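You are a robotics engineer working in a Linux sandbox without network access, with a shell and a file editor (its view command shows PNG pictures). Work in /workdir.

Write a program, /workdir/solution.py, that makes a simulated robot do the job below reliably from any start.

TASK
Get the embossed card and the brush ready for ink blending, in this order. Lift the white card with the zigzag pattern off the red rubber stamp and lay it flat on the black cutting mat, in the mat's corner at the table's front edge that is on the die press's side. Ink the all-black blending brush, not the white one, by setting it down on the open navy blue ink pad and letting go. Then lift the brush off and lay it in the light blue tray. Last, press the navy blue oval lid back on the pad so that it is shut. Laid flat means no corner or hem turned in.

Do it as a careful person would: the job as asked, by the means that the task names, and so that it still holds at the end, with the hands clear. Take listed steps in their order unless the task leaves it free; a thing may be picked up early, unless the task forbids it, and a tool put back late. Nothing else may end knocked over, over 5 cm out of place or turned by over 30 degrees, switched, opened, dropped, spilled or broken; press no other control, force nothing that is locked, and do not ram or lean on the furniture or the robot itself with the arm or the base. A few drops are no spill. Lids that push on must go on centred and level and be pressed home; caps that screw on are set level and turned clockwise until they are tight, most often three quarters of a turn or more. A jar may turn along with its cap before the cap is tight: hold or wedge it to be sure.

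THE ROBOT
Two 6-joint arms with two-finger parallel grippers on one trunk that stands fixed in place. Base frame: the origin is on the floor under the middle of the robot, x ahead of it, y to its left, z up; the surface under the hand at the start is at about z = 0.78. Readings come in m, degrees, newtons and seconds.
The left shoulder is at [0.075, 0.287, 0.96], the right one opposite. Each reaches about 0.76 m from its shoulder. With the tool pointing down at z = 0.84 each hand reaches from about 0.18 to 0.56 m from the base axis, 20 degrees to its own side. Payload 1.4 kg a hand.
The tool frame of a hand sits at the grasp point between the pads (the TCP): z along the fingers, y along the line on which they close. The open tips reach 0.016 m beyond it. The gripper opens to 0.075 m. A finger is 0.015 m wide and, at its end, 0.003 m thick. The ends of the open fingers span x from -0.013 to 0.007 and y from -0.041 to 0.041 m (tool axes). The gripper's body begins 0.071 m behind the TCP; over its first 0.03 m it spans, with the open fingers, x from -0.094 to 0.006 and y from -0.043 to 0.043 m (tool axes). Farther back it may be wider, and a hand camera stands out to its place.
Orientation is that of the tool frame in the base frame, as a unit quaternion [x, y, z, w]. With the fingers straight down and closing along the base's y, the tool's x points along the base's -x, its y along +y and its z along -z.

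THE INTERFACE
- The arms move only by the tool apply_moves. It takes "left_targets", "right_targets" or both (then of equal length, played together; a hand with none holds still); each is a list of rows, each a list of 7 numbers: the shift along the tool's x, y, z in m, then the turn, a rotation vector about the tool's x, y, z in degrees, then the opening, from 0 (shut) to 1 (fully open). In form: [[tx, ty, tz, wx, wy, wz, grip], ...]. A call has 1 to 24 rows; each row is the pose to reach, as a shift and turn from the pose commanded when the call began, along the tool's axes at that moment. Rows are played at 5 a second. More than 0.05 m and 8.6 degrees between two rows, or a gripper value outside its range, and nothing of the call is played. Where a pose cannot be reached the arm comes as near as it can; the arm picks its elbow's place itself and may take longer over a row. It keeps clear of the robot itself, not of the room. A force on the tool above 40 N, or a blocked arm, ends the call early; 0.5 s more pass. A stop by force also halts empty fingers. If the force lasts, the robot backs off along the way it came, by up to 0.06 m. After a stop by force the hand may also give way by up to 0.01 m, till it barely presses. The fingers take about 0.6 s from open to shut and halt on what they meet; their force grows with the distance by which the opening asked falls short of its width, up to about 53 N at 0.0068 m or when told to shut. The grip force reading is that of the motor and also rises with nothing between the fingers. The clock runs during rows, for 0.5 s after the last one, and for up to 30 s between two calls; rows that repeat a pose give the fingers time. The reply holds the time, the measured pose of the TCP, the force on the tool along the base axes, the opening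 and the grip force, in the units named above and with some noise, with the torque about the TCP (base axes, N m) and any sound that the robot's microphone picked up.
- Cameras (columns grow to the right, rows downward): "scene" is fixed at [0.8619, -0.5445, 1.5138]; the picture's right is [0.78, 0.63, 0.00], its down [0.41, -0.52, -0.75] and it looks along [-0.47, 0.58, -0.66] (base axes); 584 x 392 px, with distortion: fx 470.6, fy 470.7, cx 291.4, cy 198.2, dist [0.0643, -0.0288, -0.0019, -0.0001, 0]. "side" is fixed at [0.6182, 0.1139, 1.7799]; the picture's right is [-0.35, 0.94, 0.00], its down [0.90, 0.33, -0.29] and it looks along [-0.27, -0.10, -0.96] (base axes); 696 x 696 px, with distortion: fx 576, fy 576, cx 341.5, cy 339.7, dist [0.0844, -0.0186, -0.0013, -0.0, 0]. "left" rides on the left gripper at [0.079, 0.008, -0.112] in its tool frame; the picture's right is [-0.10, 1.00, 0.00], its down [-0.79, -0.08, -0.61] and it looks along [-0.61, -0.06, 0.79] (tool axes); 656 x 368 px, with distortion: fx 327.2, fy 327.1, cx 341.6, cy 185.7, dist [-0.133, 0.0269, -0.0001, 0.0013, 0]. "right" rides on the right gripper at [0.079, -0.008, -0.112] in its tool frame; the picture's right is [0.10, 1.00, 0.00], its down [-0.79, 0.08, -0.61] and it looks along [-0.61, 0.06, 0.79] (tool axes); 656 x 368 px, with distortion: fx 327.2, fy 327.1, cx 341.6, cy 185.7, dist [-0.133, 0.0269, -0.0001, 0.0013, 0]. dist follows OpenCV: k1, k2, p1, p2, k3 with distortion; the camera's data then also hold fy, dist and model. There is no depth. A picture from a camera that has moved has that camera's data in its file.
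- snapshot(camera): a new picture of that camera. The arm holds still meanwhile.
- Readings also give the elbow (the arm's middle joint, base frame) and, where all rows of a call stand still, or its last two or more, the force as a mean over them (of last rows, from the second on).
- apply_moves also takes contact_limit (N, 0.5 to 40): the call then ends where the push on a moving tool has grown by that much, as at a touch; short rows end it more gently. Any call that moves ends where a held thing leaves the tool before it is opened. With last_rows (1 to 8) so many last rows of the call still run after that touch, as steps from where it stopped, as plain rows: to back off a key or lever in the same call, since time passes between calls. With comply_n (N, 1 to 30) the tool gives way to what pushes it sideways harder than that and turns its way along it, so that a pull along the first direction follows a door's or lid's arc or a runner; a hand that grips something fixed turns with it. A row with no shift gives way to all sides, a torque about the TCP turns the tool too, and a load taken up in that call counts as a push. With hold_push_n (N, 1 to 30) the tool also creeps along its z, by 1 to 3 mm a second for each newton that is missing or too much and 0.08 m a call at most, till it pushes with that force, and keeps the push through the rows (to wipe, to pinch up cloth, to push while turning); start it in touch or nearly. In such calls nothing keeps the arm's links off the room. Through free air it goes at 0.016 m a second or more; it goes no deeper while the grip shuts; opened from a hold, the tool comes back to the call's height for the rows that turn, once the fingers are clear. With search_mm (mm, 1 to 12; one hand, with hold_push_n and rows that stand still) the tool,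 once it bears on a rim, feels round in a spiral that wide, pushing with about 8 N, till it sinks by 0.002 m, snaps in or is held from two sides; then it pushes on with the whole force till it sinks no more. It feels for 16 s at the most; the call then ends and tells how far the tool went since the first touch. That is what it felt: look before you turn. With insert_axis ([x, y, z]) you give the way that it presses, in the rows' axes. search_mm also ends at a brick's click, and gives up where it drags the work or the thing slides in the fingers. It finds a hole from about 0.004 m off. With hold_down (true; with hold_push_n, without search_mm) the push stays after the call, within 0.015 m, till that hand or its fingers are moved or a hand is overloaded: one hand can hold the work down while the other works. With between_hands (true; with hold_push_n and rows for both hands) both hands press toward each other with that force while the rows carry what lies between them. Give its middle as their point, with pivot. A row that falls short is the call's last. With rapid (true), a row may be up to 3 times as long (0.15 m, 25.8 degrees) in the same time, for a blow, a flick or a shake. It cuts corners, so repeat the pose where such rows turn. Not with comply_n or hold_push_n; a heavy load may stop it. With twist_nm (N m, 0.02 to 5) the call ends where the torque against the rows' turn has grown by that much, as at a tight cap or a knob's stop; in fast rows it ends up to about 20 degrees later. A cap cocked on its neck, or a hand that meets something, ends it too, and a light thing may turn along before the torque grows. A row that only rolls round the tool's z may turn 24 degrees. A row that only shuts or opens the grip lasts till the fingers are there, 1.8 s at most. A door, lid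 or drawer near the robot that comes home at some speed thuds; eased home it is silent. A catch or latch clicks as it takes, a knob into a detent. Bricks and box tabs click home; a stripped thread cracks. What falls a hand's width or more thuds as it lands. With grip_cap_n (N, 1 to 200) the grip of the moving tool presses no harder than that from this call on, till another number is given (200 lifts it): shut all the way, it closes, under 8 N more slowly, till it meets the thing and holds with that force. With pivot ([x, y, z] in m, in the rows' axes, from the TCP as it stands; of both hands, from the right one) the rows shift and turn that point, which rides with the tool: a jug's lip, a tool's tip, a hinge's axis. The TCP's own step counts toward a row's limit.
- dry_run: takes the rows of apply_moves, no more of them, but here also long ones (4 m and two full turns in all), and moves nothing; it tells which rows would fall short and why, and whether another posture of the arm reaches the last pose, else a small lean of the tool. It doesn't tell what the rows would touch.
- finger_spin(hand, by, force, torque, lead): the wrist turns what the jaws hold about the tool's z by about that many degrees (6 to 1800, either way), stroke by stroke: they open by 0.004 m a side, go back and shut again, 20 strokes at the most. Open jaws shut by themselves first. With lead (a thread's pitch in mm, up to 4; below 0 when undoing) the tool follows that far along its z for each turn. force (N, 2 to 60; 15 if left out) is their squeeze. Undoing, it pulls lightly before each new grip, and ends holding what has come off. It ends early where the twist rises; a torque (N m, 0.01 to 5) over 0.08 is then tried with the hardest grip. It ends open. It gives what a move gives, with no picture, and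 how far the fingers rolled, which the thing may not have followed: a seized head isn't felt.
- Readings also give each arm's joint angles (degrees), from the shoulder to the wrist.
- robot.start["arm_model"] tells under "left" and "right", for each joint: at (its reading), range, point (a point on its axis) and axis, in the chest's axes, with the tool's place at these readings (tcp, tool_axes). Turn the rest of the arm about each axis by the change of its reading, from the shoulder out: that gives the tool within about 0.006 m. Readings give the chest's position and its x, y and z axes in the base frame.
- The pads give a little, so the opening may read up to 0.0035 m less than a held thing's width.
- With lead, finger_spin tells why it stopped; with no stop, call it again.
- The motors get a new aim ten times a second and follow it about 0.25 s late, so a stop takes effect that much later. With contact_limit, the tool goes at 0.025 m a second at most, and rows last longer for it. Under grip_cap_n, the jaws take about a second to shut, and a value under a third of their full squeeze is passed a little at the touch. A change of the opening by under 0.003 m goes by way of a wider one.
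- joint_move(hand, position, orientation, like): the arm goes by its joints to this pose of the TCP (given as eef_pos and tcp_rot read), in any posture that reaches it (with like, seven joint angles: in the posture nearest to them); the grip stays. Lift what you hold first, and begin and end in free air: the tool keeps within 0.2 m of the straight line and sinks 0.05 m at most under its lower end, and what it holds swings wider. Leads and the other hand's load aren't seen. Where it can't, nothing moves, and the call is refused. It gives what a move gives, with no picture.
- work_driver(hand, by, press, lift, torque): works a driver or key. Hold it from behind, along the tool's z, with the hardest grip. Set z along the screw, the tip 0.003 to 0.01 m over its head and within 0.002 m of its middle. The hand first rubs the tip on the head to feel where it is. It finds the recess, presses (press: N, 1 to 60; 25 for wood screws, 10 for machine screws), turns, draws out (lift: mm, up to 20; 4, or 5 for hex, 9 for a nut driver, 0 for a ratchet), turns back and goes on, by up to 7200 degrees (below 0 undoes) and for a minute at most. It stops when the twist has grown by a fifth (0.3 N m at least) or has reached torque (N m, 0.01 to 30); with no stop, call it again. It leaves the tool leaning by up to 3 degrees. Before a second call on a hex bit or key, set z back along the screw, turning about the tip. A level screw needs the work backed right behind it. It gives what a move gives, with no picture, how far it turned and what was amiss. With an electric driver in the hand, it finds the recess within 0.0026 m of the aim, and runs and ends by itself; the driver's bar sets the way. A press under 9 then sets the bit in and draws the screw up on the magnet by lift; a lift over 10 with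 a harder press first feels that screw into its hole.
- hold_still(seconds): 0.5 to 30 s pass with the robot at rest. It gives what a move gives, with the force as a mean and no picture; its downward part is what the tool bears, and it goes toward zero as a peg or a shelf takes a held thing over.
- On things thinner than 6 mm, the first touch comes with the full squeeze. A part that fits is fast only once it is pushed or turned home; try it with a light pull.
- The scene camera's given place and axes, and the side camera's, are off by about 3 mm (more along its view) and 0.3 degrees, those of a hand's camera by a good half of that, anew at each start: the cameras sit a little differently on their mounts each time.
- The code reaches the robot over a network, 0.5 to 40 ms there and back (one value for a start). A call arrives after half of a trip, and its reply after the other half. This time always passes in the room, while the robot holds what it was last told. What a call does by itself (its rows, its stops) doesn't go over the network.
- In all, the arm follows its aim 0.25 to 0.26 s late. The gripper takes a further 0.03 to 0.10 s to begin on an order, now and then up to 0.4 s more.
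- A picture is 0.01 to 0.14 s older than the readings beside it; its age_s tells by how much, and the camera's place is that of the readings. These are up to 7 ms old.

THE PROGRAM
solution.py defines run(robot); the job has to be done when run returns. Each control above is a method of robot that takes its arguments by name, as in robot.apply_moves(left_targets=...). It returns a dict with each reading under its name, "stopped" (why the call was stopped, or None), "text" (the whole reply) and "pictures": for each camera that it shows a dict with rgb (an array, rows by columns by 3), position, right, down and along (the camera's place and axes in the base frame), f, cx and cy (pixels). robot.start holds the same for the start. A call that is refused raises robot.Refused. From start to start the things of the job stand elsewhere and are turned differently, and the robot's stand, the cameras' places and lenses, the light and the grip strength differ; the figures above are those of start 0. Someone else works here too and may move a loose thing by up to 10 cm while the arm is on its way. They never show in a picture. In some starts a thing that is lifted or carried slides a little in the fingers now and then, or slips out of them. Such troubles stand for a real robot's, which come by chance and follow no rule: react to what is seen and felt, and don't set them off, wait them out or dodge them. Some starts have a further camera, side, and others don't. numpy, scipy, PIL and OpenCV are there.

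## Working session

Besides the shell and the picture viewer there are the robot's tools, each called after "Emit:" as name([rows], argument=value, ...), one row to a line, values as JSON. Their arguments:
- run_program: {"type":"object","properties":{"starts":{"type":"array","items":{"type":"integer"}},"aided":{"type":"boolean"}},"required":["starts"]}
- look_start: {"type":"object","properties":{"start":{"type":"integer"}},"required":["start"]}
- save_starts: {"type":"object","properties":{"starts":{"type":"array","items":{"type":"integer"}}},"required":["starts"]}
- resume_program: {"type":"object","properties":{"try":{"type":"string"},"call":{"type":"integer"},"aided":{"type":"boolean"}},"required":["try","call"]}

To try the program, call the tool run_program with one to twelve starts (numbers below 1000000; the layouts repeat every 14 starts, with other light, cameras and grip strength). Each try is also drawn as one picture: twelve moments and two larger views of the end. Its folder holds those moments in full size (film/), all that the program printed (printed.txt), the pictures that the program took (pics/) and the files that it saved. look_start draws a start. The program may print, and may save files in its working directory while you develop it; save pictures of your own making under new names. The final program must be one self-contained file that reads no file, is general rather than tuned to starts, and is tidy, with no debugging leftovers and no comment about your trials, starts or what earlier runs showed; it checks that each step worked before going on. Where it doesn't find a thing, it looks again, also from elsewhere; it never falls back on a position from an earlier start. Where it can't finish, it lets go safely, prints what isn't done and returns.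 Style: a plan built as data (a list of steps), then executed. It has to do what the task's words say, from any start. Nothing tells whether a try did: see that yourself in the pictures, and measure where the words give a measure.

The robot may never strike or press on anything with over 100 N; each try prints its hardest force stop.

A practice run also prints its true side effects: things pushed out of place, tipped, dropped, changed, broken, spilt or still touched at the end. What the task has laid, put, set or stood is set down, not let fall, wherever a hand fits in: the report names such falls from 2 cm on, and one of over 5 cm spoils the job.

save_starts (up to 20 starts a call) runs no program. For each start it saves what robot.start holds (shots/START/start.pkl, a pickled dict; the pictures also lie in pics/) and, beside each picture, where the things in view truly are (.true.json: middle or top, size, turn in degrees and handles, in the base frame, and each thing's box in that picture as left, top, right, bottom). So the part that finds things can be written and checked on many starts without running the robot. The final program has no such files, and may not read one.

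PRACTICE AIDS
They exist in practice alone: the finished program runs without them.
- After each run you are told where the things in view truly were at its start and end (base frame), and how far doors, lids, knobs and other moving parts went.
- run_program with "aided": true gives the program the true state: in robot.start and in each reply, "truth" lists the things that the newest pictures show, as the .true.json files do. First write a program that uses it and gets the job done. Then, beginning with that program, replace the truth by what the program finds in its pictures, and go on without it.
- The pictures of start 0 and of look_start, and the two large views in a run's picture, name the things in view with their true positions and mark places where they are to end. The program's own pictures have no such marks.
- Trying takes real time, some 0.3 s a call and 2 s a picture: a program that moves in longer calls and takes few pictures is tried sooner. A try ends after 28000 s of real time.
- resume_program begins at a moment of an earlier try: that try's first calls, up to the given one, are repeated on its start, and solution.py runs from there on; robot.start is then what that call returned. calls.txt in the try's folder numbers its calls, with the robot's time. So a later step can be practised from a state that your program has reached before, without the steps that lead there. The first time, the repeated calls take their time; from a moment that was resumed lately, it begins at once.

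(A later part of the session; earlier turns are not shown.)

```bash
cd /workdir; mkdir -p dev; cat > dev/common.py <<'EOF'
import json,glob,pickle,numpy as np,cv2
def truth(s):
    T={}
    for f in glob.glob(f'/workdir/shots/{s}/pics/*.true.json'):
        for t in json.load(open(f))['things']:
            T.setdefault(t['name'],{}).update(t)
    return T
def start(s):
    return pickle.load(open(f'/workdir/shots/{s}/start.pkl','rb'))
EOF
cd dev; python3 -c "
from common import *
for s in range(20):
    T=truth(s); d=start(s)
    print('---',s,[ (c,p['rgb'].shape[:2],np.round(p['position'],2).tolist()) for c,p in d['pictures'].items()], d['chest position'], d['left_eef_pos'],d['right_eef_pos'])
    for n in ['blending brush','ink pad','ink pad lid','powder tray','zigzag card','near left corner of the cutting mat']:
        t=T.get(n)
        print('   ',n[:12], None if t is None else (t.get('centre',t.get('top')),t.get('yaw'),t.get('tilt')),end=';')
    print(); print('     ',[n for n in T])
"
python3 -c "
from common import *
for k,grp in enumerate([range(0,9),range(9,18)]):
    ims=[]
    for s in grp:
        im=start(s)['pictures']['scene']['rgb']; im=cv2.resize(im,(600,400)); cv2.putText(im,str(s),(5,25),0,1,(255,255,0),2); ims.append(im)
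    cv2.imwrite(f'sc{k}.png',np.vstack([np.hstack(ims[i:i+3]) for i in (0,3,6)])[...,::-1])
"
```

```text
--- 0 [('scene', (392, 584), [0.86, -0.54, 1.51]), ('right', (368, 656), [0.22, -0.15, 1.11]), ('left', (368, 656), [0.18, 0.1, 1.11]), ('side', (696, 696), [0.62, 0.11, 1.78])] [0.0, 0.0, 0.9602] [0.2571, 0.088, 0.9932] [0.3031, -0.1373, 0.993]
    blending bru ([0.287, 0.129, 0.792], 76.0, 0);    ink pad ([0.389, -0.036, 0.787], -116.0, 0);    ink pad lid ([0.26, -0.1, 0.786], -90.0, 0);    powder tray ([0.257, -0.319, 0.791], -98.0, 0);    zigzag card ([0.742, 0.069, 0.789], None, None);    near left co ([0.555, 0.105, 0.782], -90.0, None);
      ['zigzag card', 'near left corner of the cutting mat', 'blending brush', 'ink pad', 'powder tray', 'ink pad lid', 'heat tool switch', 'heat tool', 'heat tool stand', 'clear press plate', 'opal powder jar']
--- 1 [('scene', (392, 584), [0.92, -0.3, 1.6]), ('right', (368, 656), [0.21, -0.17, 1.11]), ('left', (368, 656), [0.18, 0.09, 1.14]), ('side', (696, 696), [0.81, 0.13, 2.09])] [-0.0001, -0.0002, 0.96] [0.2648, 0.0772, 1.0273] [0.2928, -0.1613, 0.9929]
    blending bru ([0.245, 0.132, 0.792], -43.0, 0);    ink pad ([0.401, -0.035, 0.787], 96.0, 0);    ink pad lid ([0.26, -0.1, 0.786], -90.0, 0);    powder tray ([0.332, -0.323, 0.791], -167.0, 0);    zigzag card ([0.742, 0.069, 0.789], None, None);    near left co ([0.555, 0.105, 0.782], -90.0, None);
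      ['zigzag card', 'near left corner of the cutting mat', 'blending brush', 'ink pad', 'powder tray', 'ink pad lid', 'heat tool switch', 'heat tool', 'heat tool stand', 'clear press plate', 'opal powder jar']
--- 2 [('scene', (392, 584), [0.8, -0.32, 1.67]), ('right', (368, 656), [0.19, -0.07, 1.11]), ('left', (368, 656), [0.2, 0.19, 1.14]), ('side', (696, 696), [0.71, 0.11, 2.15])] [0.0, -0.0002, 0.9601] [0.2783, 0.1806, 1.0259] [0.2659, -0.0624, 0.9932]
    blending bru ([0.294, 0.164, 0.792], -35.0, 0);    ink pad ([0.386, 0.015, 0.787], -161.0, 0);    ink pad lid ([0.26, 0.0, 0.786], -90.0, 0);    powder tray ([0.272, -0.265, 0.791], -99.0, 0);    zigzag card ([0.742, 0.169, 0.789], None, None);    near left co ([0.555, 0.205, 0.782], -90.0, None);
      ['zigzag card', 'near left corner of the cutting mat', 'blending brush', 'ink pad', 'powder tray', 'ink pad lid', 'heat tool switch', 'heat tool', 'heat tool stand', 'clear press plate']
--- 3 [('scene', (392, 584), [0.91, 0.0, 1.65]), ('right', (368, 656), [0.21, -0.18, 1.11]), ('left', (368, 656), [0.18, 0.08, 1.11]), ('side', (696, 696), [0.14, -0.01, 1.8])] [0.0, -0.0, 0.96] [0.2619, 0.074, 0.9933] [0.2878, -0.1698, 0.993]
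    blending bru ([0.289, 0.082, 0.792], 49.0, 0);    ink pad ([0.385, -0.067, 0.787], -98.0, 0);    ink pad lid ([0.26, -0.1, 0.786], -90.0, 0);    powder tray ([0.29, -0.309, 0.791], 79.0, 0);    zigzag card ([0.742, 0.069, 0.789], None, None);    near left co ([0.555, 0.105, 0.782], -90.0, None);
      ['zigzag card', 'near left corner of the cutting mat', 'blending brush', 'ink pad', 'powder tray', 'ink pad lid', 'heat tool switch', 'heat tool', 'heat tool stand', 'clear press plate', 'opal powder jar', 'heatproof tile']
--- 4 [('scene', (392, 584), [0.97, 0.15, 1.57]), ('right', (368, 656), [0.21, -0.18, 1.11]), ('left', (368, 656), [0.18, 0.09, 1.1]), ('side', (696, 696), [0.61, -0.14, 2.17])] [0.0, 0.0002, 0.9601] [0.2623, 0.0777, 0.993] [0.2848, -0.1741, 0.9929]
    blending bru ([0.377, 0.118, 0.792], -15.0, 0);    ink pad ([0.379, -0.069, 0.787], -16.0, 0);    ink pad lid ([0.26, -0.1, 0.786], -90.0, 0);    powder tray ([0.302, -0.375, 0.791], 159.0, 0);    zigzag card ([0.742, 0.069, 0.789], None, None);    near left co ([0.555, 0.105, 0.782], -90.0, None);
      ['zigzag card', 'near left corner of the cutting mat', 'blending brush', 'ink pad', 'powder tray', 'ink pad lid', 'heat tool switch', 'heat tool', 'heat tool stand', 'clear press plate', 'opal powder jar', 'heatproof tile']
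--- 5 [('scene', (392, 584), [0.91, -0.24, 1.66]), ('right', (368, 656), [0.21, -0.18, 1.13]), ('left', (368, 656), [0.23, 0.14, 1.11]), ('side', (696, 696), [0.67, 0.08, 2.15])] [0.0, -0.0001, 0.96] [0.308, 0.1261, 0.9936] [0.2882, -0.1674, 1.0174]
    blending bru ([0.317, 0.049, 0.792], -33.0, 0);    ink pad ([0.384, -0.169, 0.787], -117.0, 0);    ink pad lid ([0.26, -0.1, 0.786], -90.0, 0);    powder tray ([0.294, -0.399, 0.791], -52.0, 0);    zigzag card ([0.742, 0.069, 0.789], None, None);    near left co ([0.555, 0.105, 0.782], -90.0, None);
      ['zigzag card', 'near left corner of the cutting mat', 'blending brush', 'ink pad', 'powder tray', 'ink pad lid', 'heat tool switch', 'clear press plate', 'heat tool', 'heat tool stand', 'card offcut']
--- 6 [('scene', (392, 584), [0.83, 0.49, 1.48]), ('right', (368, 656), [0.21, -0.17, 1.14]), ('left', (368, 656), [0.22, 0.15, 1.11]), ('side', (696, 696), [0.08, -0.05, 2.18])] [0.0001, -0.0001, 0.9599] [0.3021, 0.1398, 0.9932] [0.2906, -0.1633, 1.0255]
    blending bru ([0.256, 0.149, 0.792], 39.0, 0);    ink pad ([0.37, -0.126, 0.787], -96.0, 0);    ink pad lid ([0.26, -0.1, 0.786], -90.0, 0);    powder tray ([0.298, -0.382, 0.791], 11.0, 0);    zigzag card ([0.742, 0.069, 0.789], None, None);    near left co ([0.555, 0.105, 0.782], -90.0, None);
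      ['zigzag card', 'near left corner of the cutting mat', 'blending brush', 'ink pad', 'powder tray', 'ink pad lid', 'heat tool switch', 'clear press plate', 'heat tool', 'heat tool stand', 'card offcut']
--- 7 [('scene', (392, 584), [0.92, -0.31, 1.65]), ('right', (368, 656), [0.23, -0.13, 1.11]), ('left', (368, 656), [0.18, 0.08, 1.1]), ('side', (696, 696), [0.67, 0.26, 2.12])] [-0.0001, -0.0001, 0.9599] [0.264, 0.0736, 0.9929] [0.3117, -0.122, 0.993]
    blending bru ([0.337, 0.12, 0.792], 169.0, 0);    ink pad ([0.381, -0.006, 0.787], -3.0, 0);    ink pad lid ([0.26, -0.1, 0.786], -90.0, 0);    powder tray ([0.301, -0.413, 0.791], -23.0, 0);    zigzag card ([0.742, 0.069, 0.789], None, None);    near left co ([0.555, 0.105, 0.782], -90.0, None);
      ['zigzag card', 'near left corner of the cutting mat', 'blending brush', 'ink pad', 'powder tray', 'ink pad lid', 'heat tool switch', 'heat tool', 'heat tool stand', 'clear press plate', 'opal powder jar', 'graph paper', 'cutting mat']
--- 8 [('scene', (392, 584), [1.0, -0.05, 1.68]), ('right', (368, 656), [0.32, -0.31, 1.0]), ('left', (368, 656), [0.22, 0.36, 1.14]), ('side', (696, 696), [0.39, -0.17, 1.84])] [-0.0002, -0.0002, 0.9599] [0.2954, 0.3489, 1.0279] [0.3971, -0.3022, 0.8843]
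    blending bru ([0.679, -0.298, 0.792], -94.0, 0);    ink pad ([0.457, 0.223, 0.787], -87.0, 0);    ink pad lid ([0.31, 0.15, 0.786], -90.0, 0);    powder tray ([0.348, -0.106, 0.791], 60.0, 0);    zigzag card ([0.792, 0.319, 0.789], None, None);    near left co ([0.605, 0.355, 0.782], -90.0, None);
      ['zigzag card', 'near left corner of the cutting mat', 'blending brush', 'ink pad', 'powder tray', 'heatproof tile', 'heat tool cord', 'ink pad lid', 'card offcut', 'clear press plate', 'heat tool switch', 'heat tool', 'heat tool stand']
--- 9 [('scene', (392, 584), [0.86, 0.15, 1.66]), ('right', (368, 656), [0.21, -0.16, 1.11]), ('left', (368, 656), [0.22, 0.15, 1.1]), ('side', (696, 696), [0.49, 0.12, 2.17])] [-0.0001, 0.0002, 0.96] [0.3019, 0.144, 0.993] [0.2935, -0.1565, 0.9923]
    blending bru ([0.388, 0.194, 0.792], -177.0, 0);    ink pad ([0.368, -0.088, 0.787], -162.0, 0);    ink pad lid ([0.26, -0.1, 0.786], -90.0, 0);    powder tray ([0.314, -0.334, 0.791], 59.0, 0);    zigzag card ([0.742, 0.069, 0.789], None, None);    near left co ([0.555, 0.105, 0.782], -90.0, None);
      ['zigzag card', 'near left corner of the cutting mat', 'blending brush', 'ink pad', 'powder tray', 'ink pad lid', 'heat tool switch', 'heat tool', 'heat tool stand', 'clear press plate', 'opal powder jar', 'card offcut']
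--- 10 [('scene', (392, 584), [1.06, -0.03, 1.48]), ('right', (368, 656), [0.19, 0.01, 1.1]), ('left', (368, 656), [0.21, 0.41, 1.11]), ('side', (696, 696), [0.48, 0.24, 1.83])] [0.0001, -0.0002, 0.96] [0.2873, 0.409, 0.9925] [0.2722, 0.0199, 0.9923]
    blending bru ([0.279, 0.375, 0.792], -63.0, 0);    ink pad ([0.382, 0.252, 0.787], -50.0, 0);    ink pad lid ([0.325, 0.113, 0.786], -45.0, 0);    powder tray ([0.507, -0.076, 0.791], 71.0, 0);    zigzag card ([0.547, 0.574, 0.789], None, None);    near left co ([0.389, 0.467, 0.782], -45.0, None);
      ['zigzag card', 'near left corner of the cutting mat', 'blending brush', 'ink pad', 'powder tray', 'ink pad lid', 'clear press plate', 'heat tool', 'heat tool stand', 'rubber background stamp', 'die storage board', 'lattice cover die', 'heat tool switch', 'card offcut', 'cutting mat']
--- 11 [('scene', (392, 584), [0.85, 0.32, 1.59]), ('right', (368, 656), [0.22, -0.14, 1.13]), ('left', (368, 656), [0.22, 0.16, 1.11]), ('side', (696, 696), [0.14, 0.02, 1.79])] [-0.0, 0.0001, 0.9601] [0.2946, 0.1542, 0.9932] [0.3035, -0.1355, 1.0145]
    blending bru ([0.343, 0.177, 0.792], -162.0, 0);    ink pad ([0.377, -0.055, 0.787], 120.0, 0);    ink pad lid ([0.26, -0.1, 0.786], -90.0, 0);    powder tray ([0.346, -0.294, 0.791], -175.0, 0);    zigzag card ([0.742, 0.069, 0.789], None, None);    near left co ([0.555, 0.105, 0.782], -90.0, None);
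      ['zigzag card', 'near left corner of the cutting mat', 'blending brush', 'ink pad', 'powder tray', 'ink pad lid', 'heat tool switch', 'heat tool', 'clear press plate', 'heat tool stand', 'card offcut', 'opal powder jar']
--- 12 [('scene', (392, 584), [0.32, -0.76, 1.4]), ('right', (368, 656), [0.18, -0.09, 1.13]), ('left', (368, 656), [0.22, 0.16, 1.11]), ('side', (696, 696), [0.63, 0.22, 1.76])] [0.0001, -0.0001, 0.9601] [0.2966, 0.1507, 0.9931] [0.2603, -0.0847, 1.0176]
    blending bru ([0.369, 0.222, 0.792], -17.0, 0);    ink pad ([0.355, 0.01, 0.787], 79.0, 0);    ink pad lid ([0.26, -0.05, 0.786], -90.0, 0);    powder tray ([0.27, -0.241, 0.791], -69.0, 0);    zigzag card ([0.742, 0.119, 0.789], None, None);    near left co ([0.555, 0.155, 0.782], -90.0, None);
      ['zigzag card', 'near left corner of the cutting mat', 'blending brush', 'ink pad', 'powder tray', 'ink pad lid', 'heat tool switch', 'heat tool', 'clear press plate', 'heat tool stand']
--- 13 [('scene', (392, 584), [0.96, -0.05, 1.61]), ('right', (368, 656), [0.23, -0.13, 1.11]), ('left', (368, 656), [0.23, 0.13, 1.11]), ('side', (696, 696), [0.37, 0.02, 2.18])] [0.0, -0.0, 0.96] [0.308, 0.125, 0.9932] [0.309, -0.1233, 0.993]
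    blending bru ([0.332, 0.039, 0.792], 176.0, 0);    ink pad ([0.39, -0.067, 0.787], 116.0, 0);    ink pad lid ([0.26, -0.1, 0.786], -90.0, 0);    powder tray ([0.289, -0.332, 0.791], -130.0, 0);    zigzag card ([0.742, 0.069, 0.789], None, None);    near left co ([0.555, 0.105, 0.782], -90.0, None);
      ['zigzag card', 'near left corner of the cutting mat', 'blending brush', 'ink pad', 'powder tray', 'ink pad lid', 'heat tool switch', 'heat tool', 'heat tool stand', 'clear press plate', 'opal powder jar', 'graph paper', 'cutting mat']
--- 14 [('scene', (392, 584), [0.74, -0.55, 1.59]), ('right', (368, 656), [0.18, -0.09, 1.11]), ('left', (368, 656), [0.22, 0.15, 1.11]), ('side', (696, 696), [0.18, -0.49, 2.1])] [-0.0, 0.0001, 0.9601] [0.2998, 0.1432, 0.9934] [0.2588, -0.0852, 0.9933]
    blending bru ([0.287, 0.129, 0.792], 76.0, 0);    ink pad ([0.389, -0.036, 0.787], -115.0, 0);    ink pad lid ([0.26, -0.1, 0.786], -90.0, 0);    powder tray ([0.257, -0.319, 0.791], -98.0, 0);    zigzag card ([0.742, 0.069, 0.789], None, None);    near left co ([0.555, 0.105, 0.782], -90.0, None);
      ['zigzag card', 'near left corner of the cutting mat', 'blending brush', 'ink pad', 'powder tray', 'ink pad lid', 'heat tool switch', 'clear press plate', 'heat tool', 'heat tool stand', 'card offcut']
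--- 15 [('scene', (392, 584), [0.81, 0.4, 1.55]), ('right', (368, 656), [0.23, -0.12, 1.11]), ('left', (368, 656), [0.18, 0.11, 1.14]), ('side', (696, 696), [0.32, -0.11, 1.83])] [0.0001, 0.0, 0.96] [0.2545, 0.0977, 1.0252] [0.3137, -0.116, 0.9932]
    blending bru ([0.245, 0.132, 0.792], -43.0, 0);    ink pad ([0.401, -0.035, 0.787], 96.0, 0);    ink pad lid ([0.26, -0.1, 0.786], -90.0, 0);    powder tray ([0.332, -0.323, 0.791], -167.0, 0);    zigzag card ([0.742, 0.069, 0.789], None, None);    near left co ([0.555, 0.105, 0.782], -90.0, None);
      ['zigzag card', 'near left corner of the cutting mat', 'blending brush', 'ink pad', 'powder tray', 'ink pad lid', 'heat tool switch', 'heat tool', 'heat tool stand', 'clear press plate', 'opal powder jar', 'graph paper', 'cutting mat']
--- 16 [('scene', (392, 584), [0.96, 0.29, 1.57]), ('right', (368, 656), [0.18, -0.1, 1.11]), ('left', (368, 656), [0.21, 0.18, 1.13]), ('side', (696, 696), [0.16, -0.05, 2.18])] [-0.0, -0.0001, 0.9601] [0.2875, 0.1659, 1.0132] [0.2592, -0.0879, 0.9928]
    blending bru ([0.294, 0.164, 0.792], -35.0, 0);    ink pad ([0.386, 0.015, 0.787], -161.0, 0);    ink pad lid ([0.26, 0.0, 0.786], -90.0, 0);    powder tray ([0.272, -0.265, 0.791], -99.0, 0);    zigzag card ([0.742, 0.169, 0.789], None, None);    near left co ([0.555, 0.205, 0.782], -90.0, None);
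      ['zigzag card', 'near left corner of the cutting mat', 'blending brush', 'ink pad', 'powder tray', 'ink pad lid', 'heat tool switch', 'heat tool', 'heat tool stand', 'clear press plate']
--- 17 [('scene', (392, 584), [0.93, 0.8, 1.63]), ('right', (368, 656), [0.23, -0.12, 1.11]), ('left', (368, 656), [0.18, 0.09, 1.14]), ('side', (696, 696), [0.65, 0.1, 1.77])] [0.0003, -0.0, 0.9599] [0.2613, 0.0782, 1.0258] [0.3141, -0.1139, 0.9935]
    blending bru ([0.289, 0.082, 0.792], 49.0, 0);    ink pad ([0.385, -0.067, 0.787], -98.0, 0);    ink pad lid ([0.26, -0.1, 0.786], -90.0, 0);    powder tray ([0.29, -0.309, 0.791], 79.0, 0);    zigzag card ([0.742, 0.069, 0.789], None, None);    near left co ([0.555, 0.105, 0.782], -90.0, None);
      ['zigzag card', 'near left corner of the cutting mat', 'blending brush', 'ink pad', 'powder tray', 'ink pad lid', 'heat tool switch', 'heat tool', 'heat tool stand', 'clear press plate', 'opal powder jar', 'graph paper', 'cutting mat']
--- 18 [('scene', (392, 584), [0.89, -0.1, 1.68]), ('right', (368, 656), [0.22, -0.16, 1.11]), ('left', (368, 656), [0.18, 0.09, 1.1]), ('side', (696, 696), [0.52, 0.01, 2.18])] [-0.0001, -0.0001, 0.9599] [0.2606, 0.0834, 0.9929] [0.2982, -0.1491, 0.9929]
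    blending bru ([0.377, 0.118, 0.792], -15.0, 0);    ink pad ([0.379, -0.069, 0.787], -16.0, 0);    ink pad lid ([0.26, -0.1, 0.786], -90.0, 0);    powder tray ([0.302, -0.375, 0.791], 159.0, 0);    zigzag card ([0.742, 0.069, 0.789], None, None);    near left co ([0.555, 0.105, 0.782], -90.0, None);
      ['zigzag card', 'near left corner of the cutting mat', 'blending brush', 'ink pad', 'powder tray', 'ink pad lid', 'heat tool switch', 'heat tool', 'heat tool stand', 'clear press plate', 'opal powder jar']
--- 19 [('scene', (392, 584), [0.74, 0.52, 1.49]), ('right', (368, 656), [0.21, -0.17, 1.14]), ('left', (368, 656), [0.18, 0.08, 1.11]), ('side', (696, 696), [0.51, -0.1, 1.84])] [0.0, -0.0, 0.9601] [0.2615, 0.0744, 0.9935] [0.2899, -0.1657, 1.0271]
    blending bru ([0.317, 0.049, 0.792], -33.0, 0);    ink pad ([0.384, -0.169, 0.787], -117.0, 0);    ink pad lid ([0.26, -0.1, 0.786], -90.0, 0);    powder tray ([0.294, -0.399, 0.791], -52.0, 0);    zigzag card ([0.742, 0.069, 0.789], None, None);    near left co ([0.555, 0.105, 0.782], -90.0, None);
      ['zigzag card', 'near left corner of the cutting mat', 'blending brush', 'ink pad', 'powder tray', 'ink pad lid', 'heat tool switch', 'heat tool', 'heat tool stand', 'clear press plate']
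```

View /workdir/dev/sc0.png

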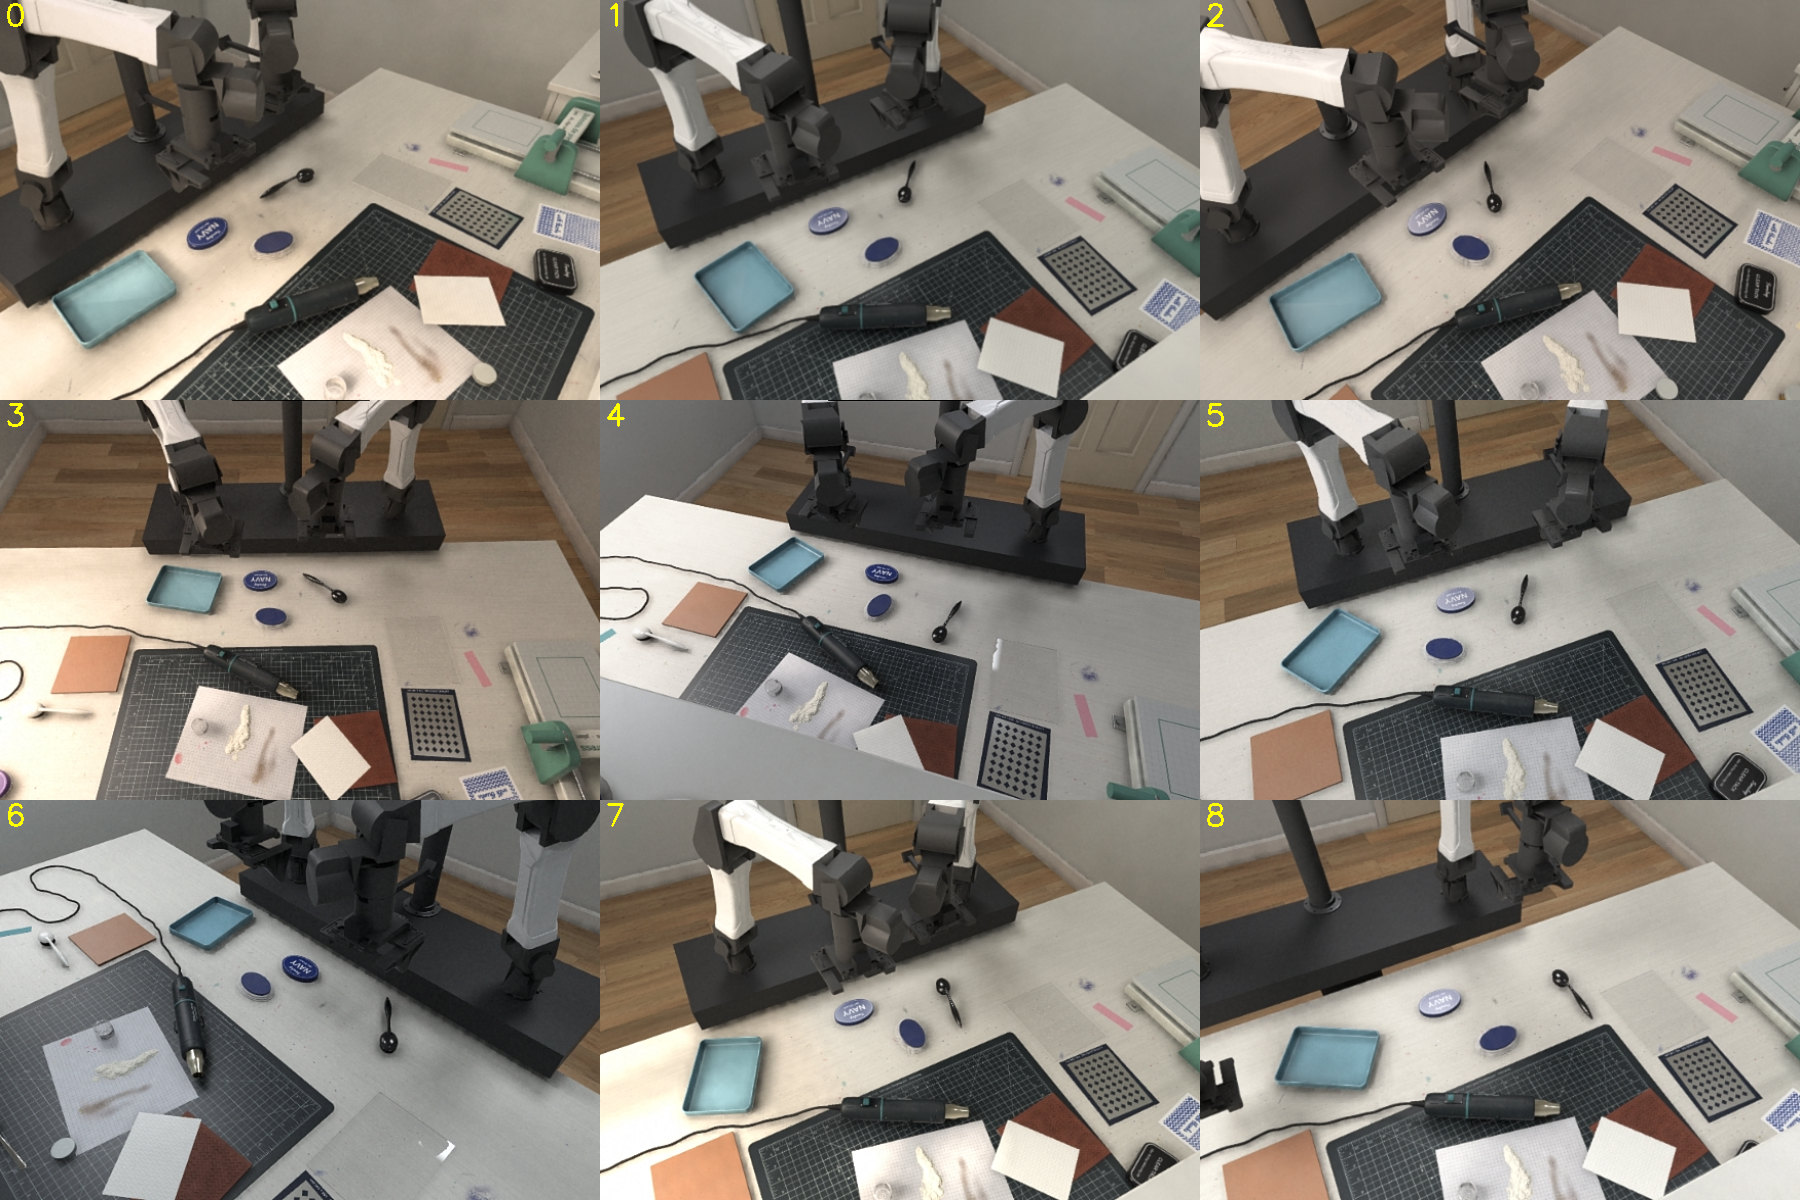

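View /workdir/dev/sc1.png

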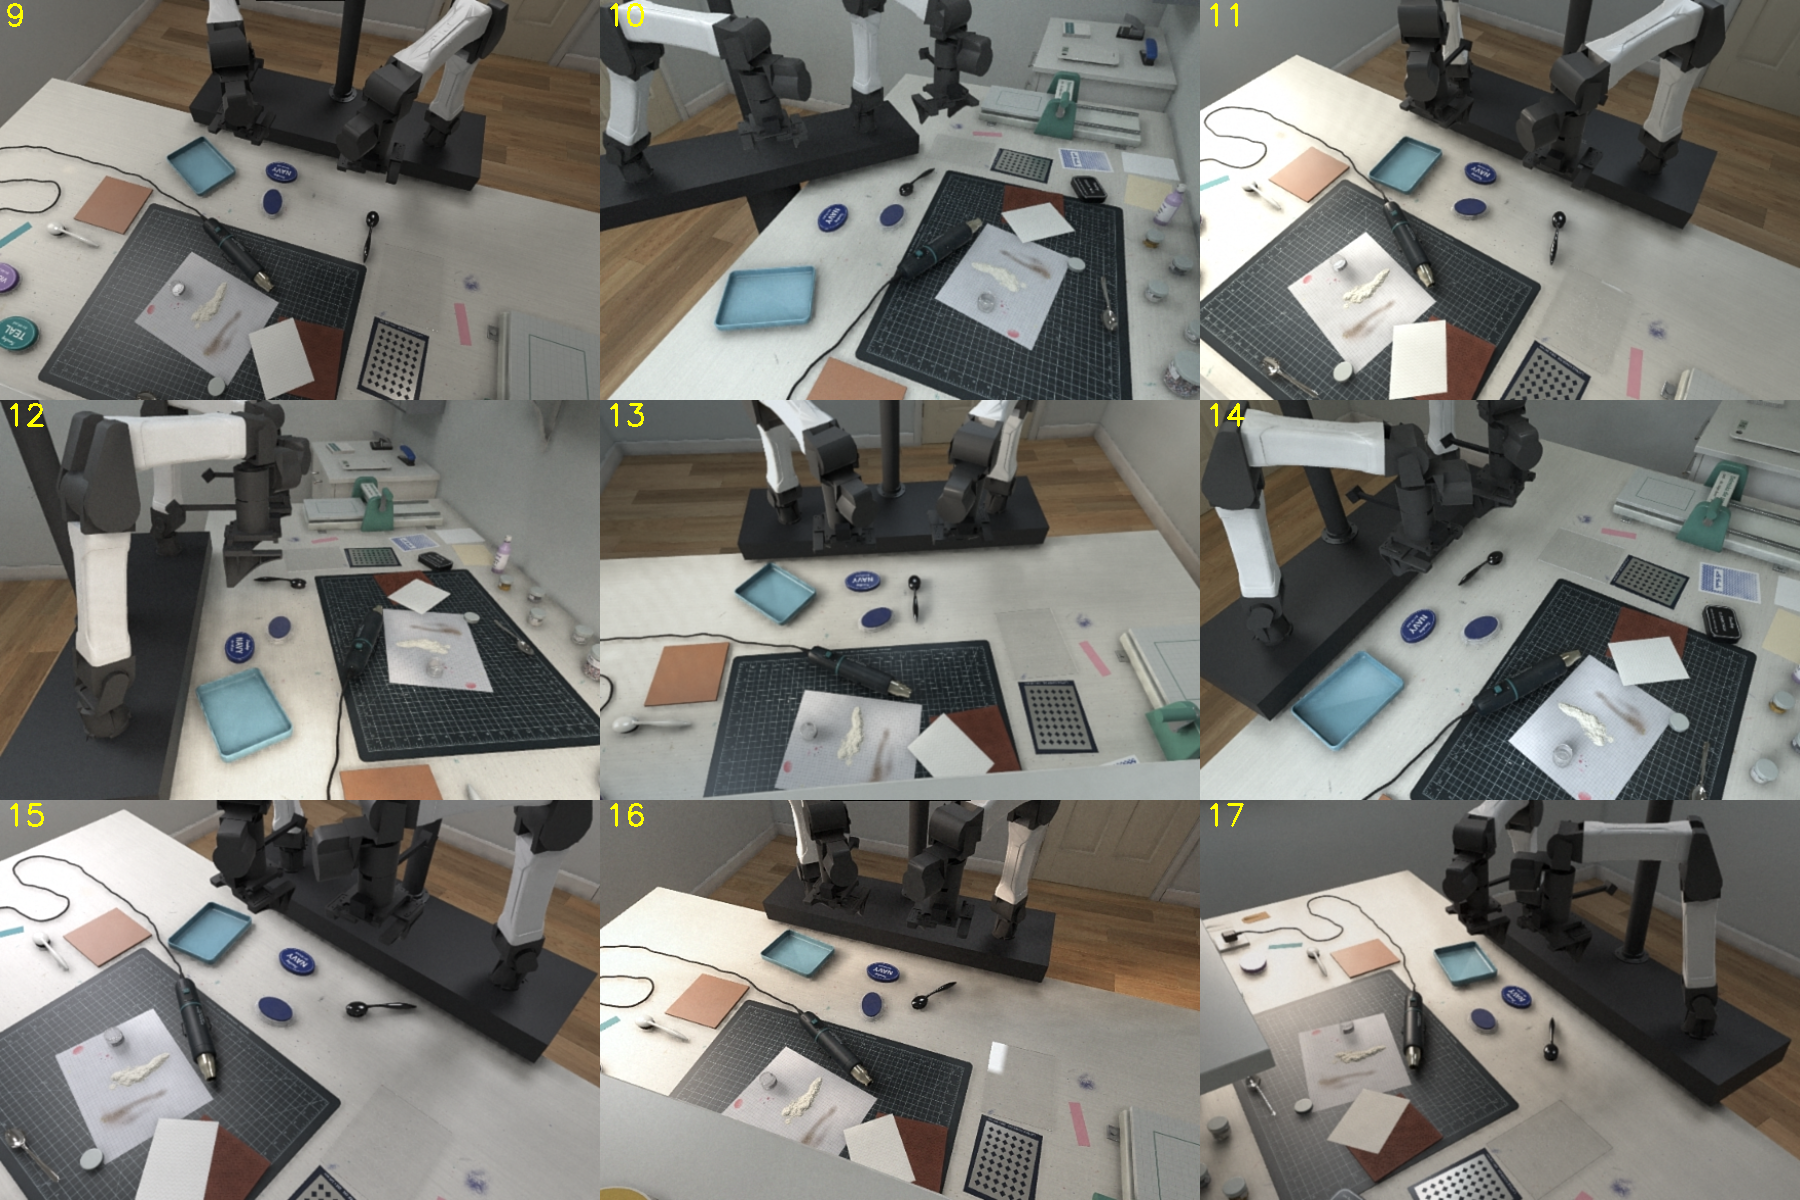

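```bash
cd /workdir/dev; python3 -c "
from common import *
ims=[]
for s in range(1,13):
    im=start(s)['pictures']['side']['rgb']; im=cv2.resize(im,(480,480),interpolation=cv2.INTER_AREA); cv2.putText(im,str(s),(5,25),0,1,(255,255,0),2); ims.append(im)
cv2.imwrite(f'sd.png',np.vstack([np.hstack(ims[i:i+4]) for i in (0,4,8)])[...,::-1])
ims=[]
for s in (0,3,8,10):
    P=start(s)['pictures']; ims.append(np.hstack([P['right']['rgb'],P['left']['rgb']]))
cv2.imwrite('hd.png',np.vstack(ims)[...,::-1])
for s in (8,10):
    for f in glob.glob(f'/workdir/shots/{s}/pics/*side.true.json'):
        for t in json.load(open(f))['things']:
            if 'brush' in t['name'] or 'stamp' in t['name']: print(s,t)
"
```

```text
8 {'name': 'blending brush', 'centre': [0.421, 0.429, 0.792], 'size': [0.153, 0.035, 0.026], 'yaw': -178.0, 'tilt': 0, 'foot_top_z': [0.779, 0.805], 'box': [288, 241, 370, 260]}
8 {'name': 'blending brush', 'centre': [0.679, -0.298, 0.792], 'size': [0.153, 0.035, 0.026], 'yaw': -94.0, 'tilt': 0, 'foot_top_z': [0.779, 0.805], 'box': [533, 607, 560, 702]}
10 {'name': 'blending brush', 'centre': [0.279, 0.375, 0.792], 'size': [0.153, 0.035, 0.026], 'yaw': -63.0, 'tilt': 0, 'foot_top_z': [0.779, 0.805], 'box': [347, 249, 402, 305]}
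10 {'name': 'rubber background stamp', 'centre': [0.499, 0.6, 0.785], 'size': [0.153, 0.151, 0.006], 'yaw': -38.0, 'tilt': 0, 'foot_top_z': [0.782, 0.788], 'box': [485, 295, 595, 378]}
```

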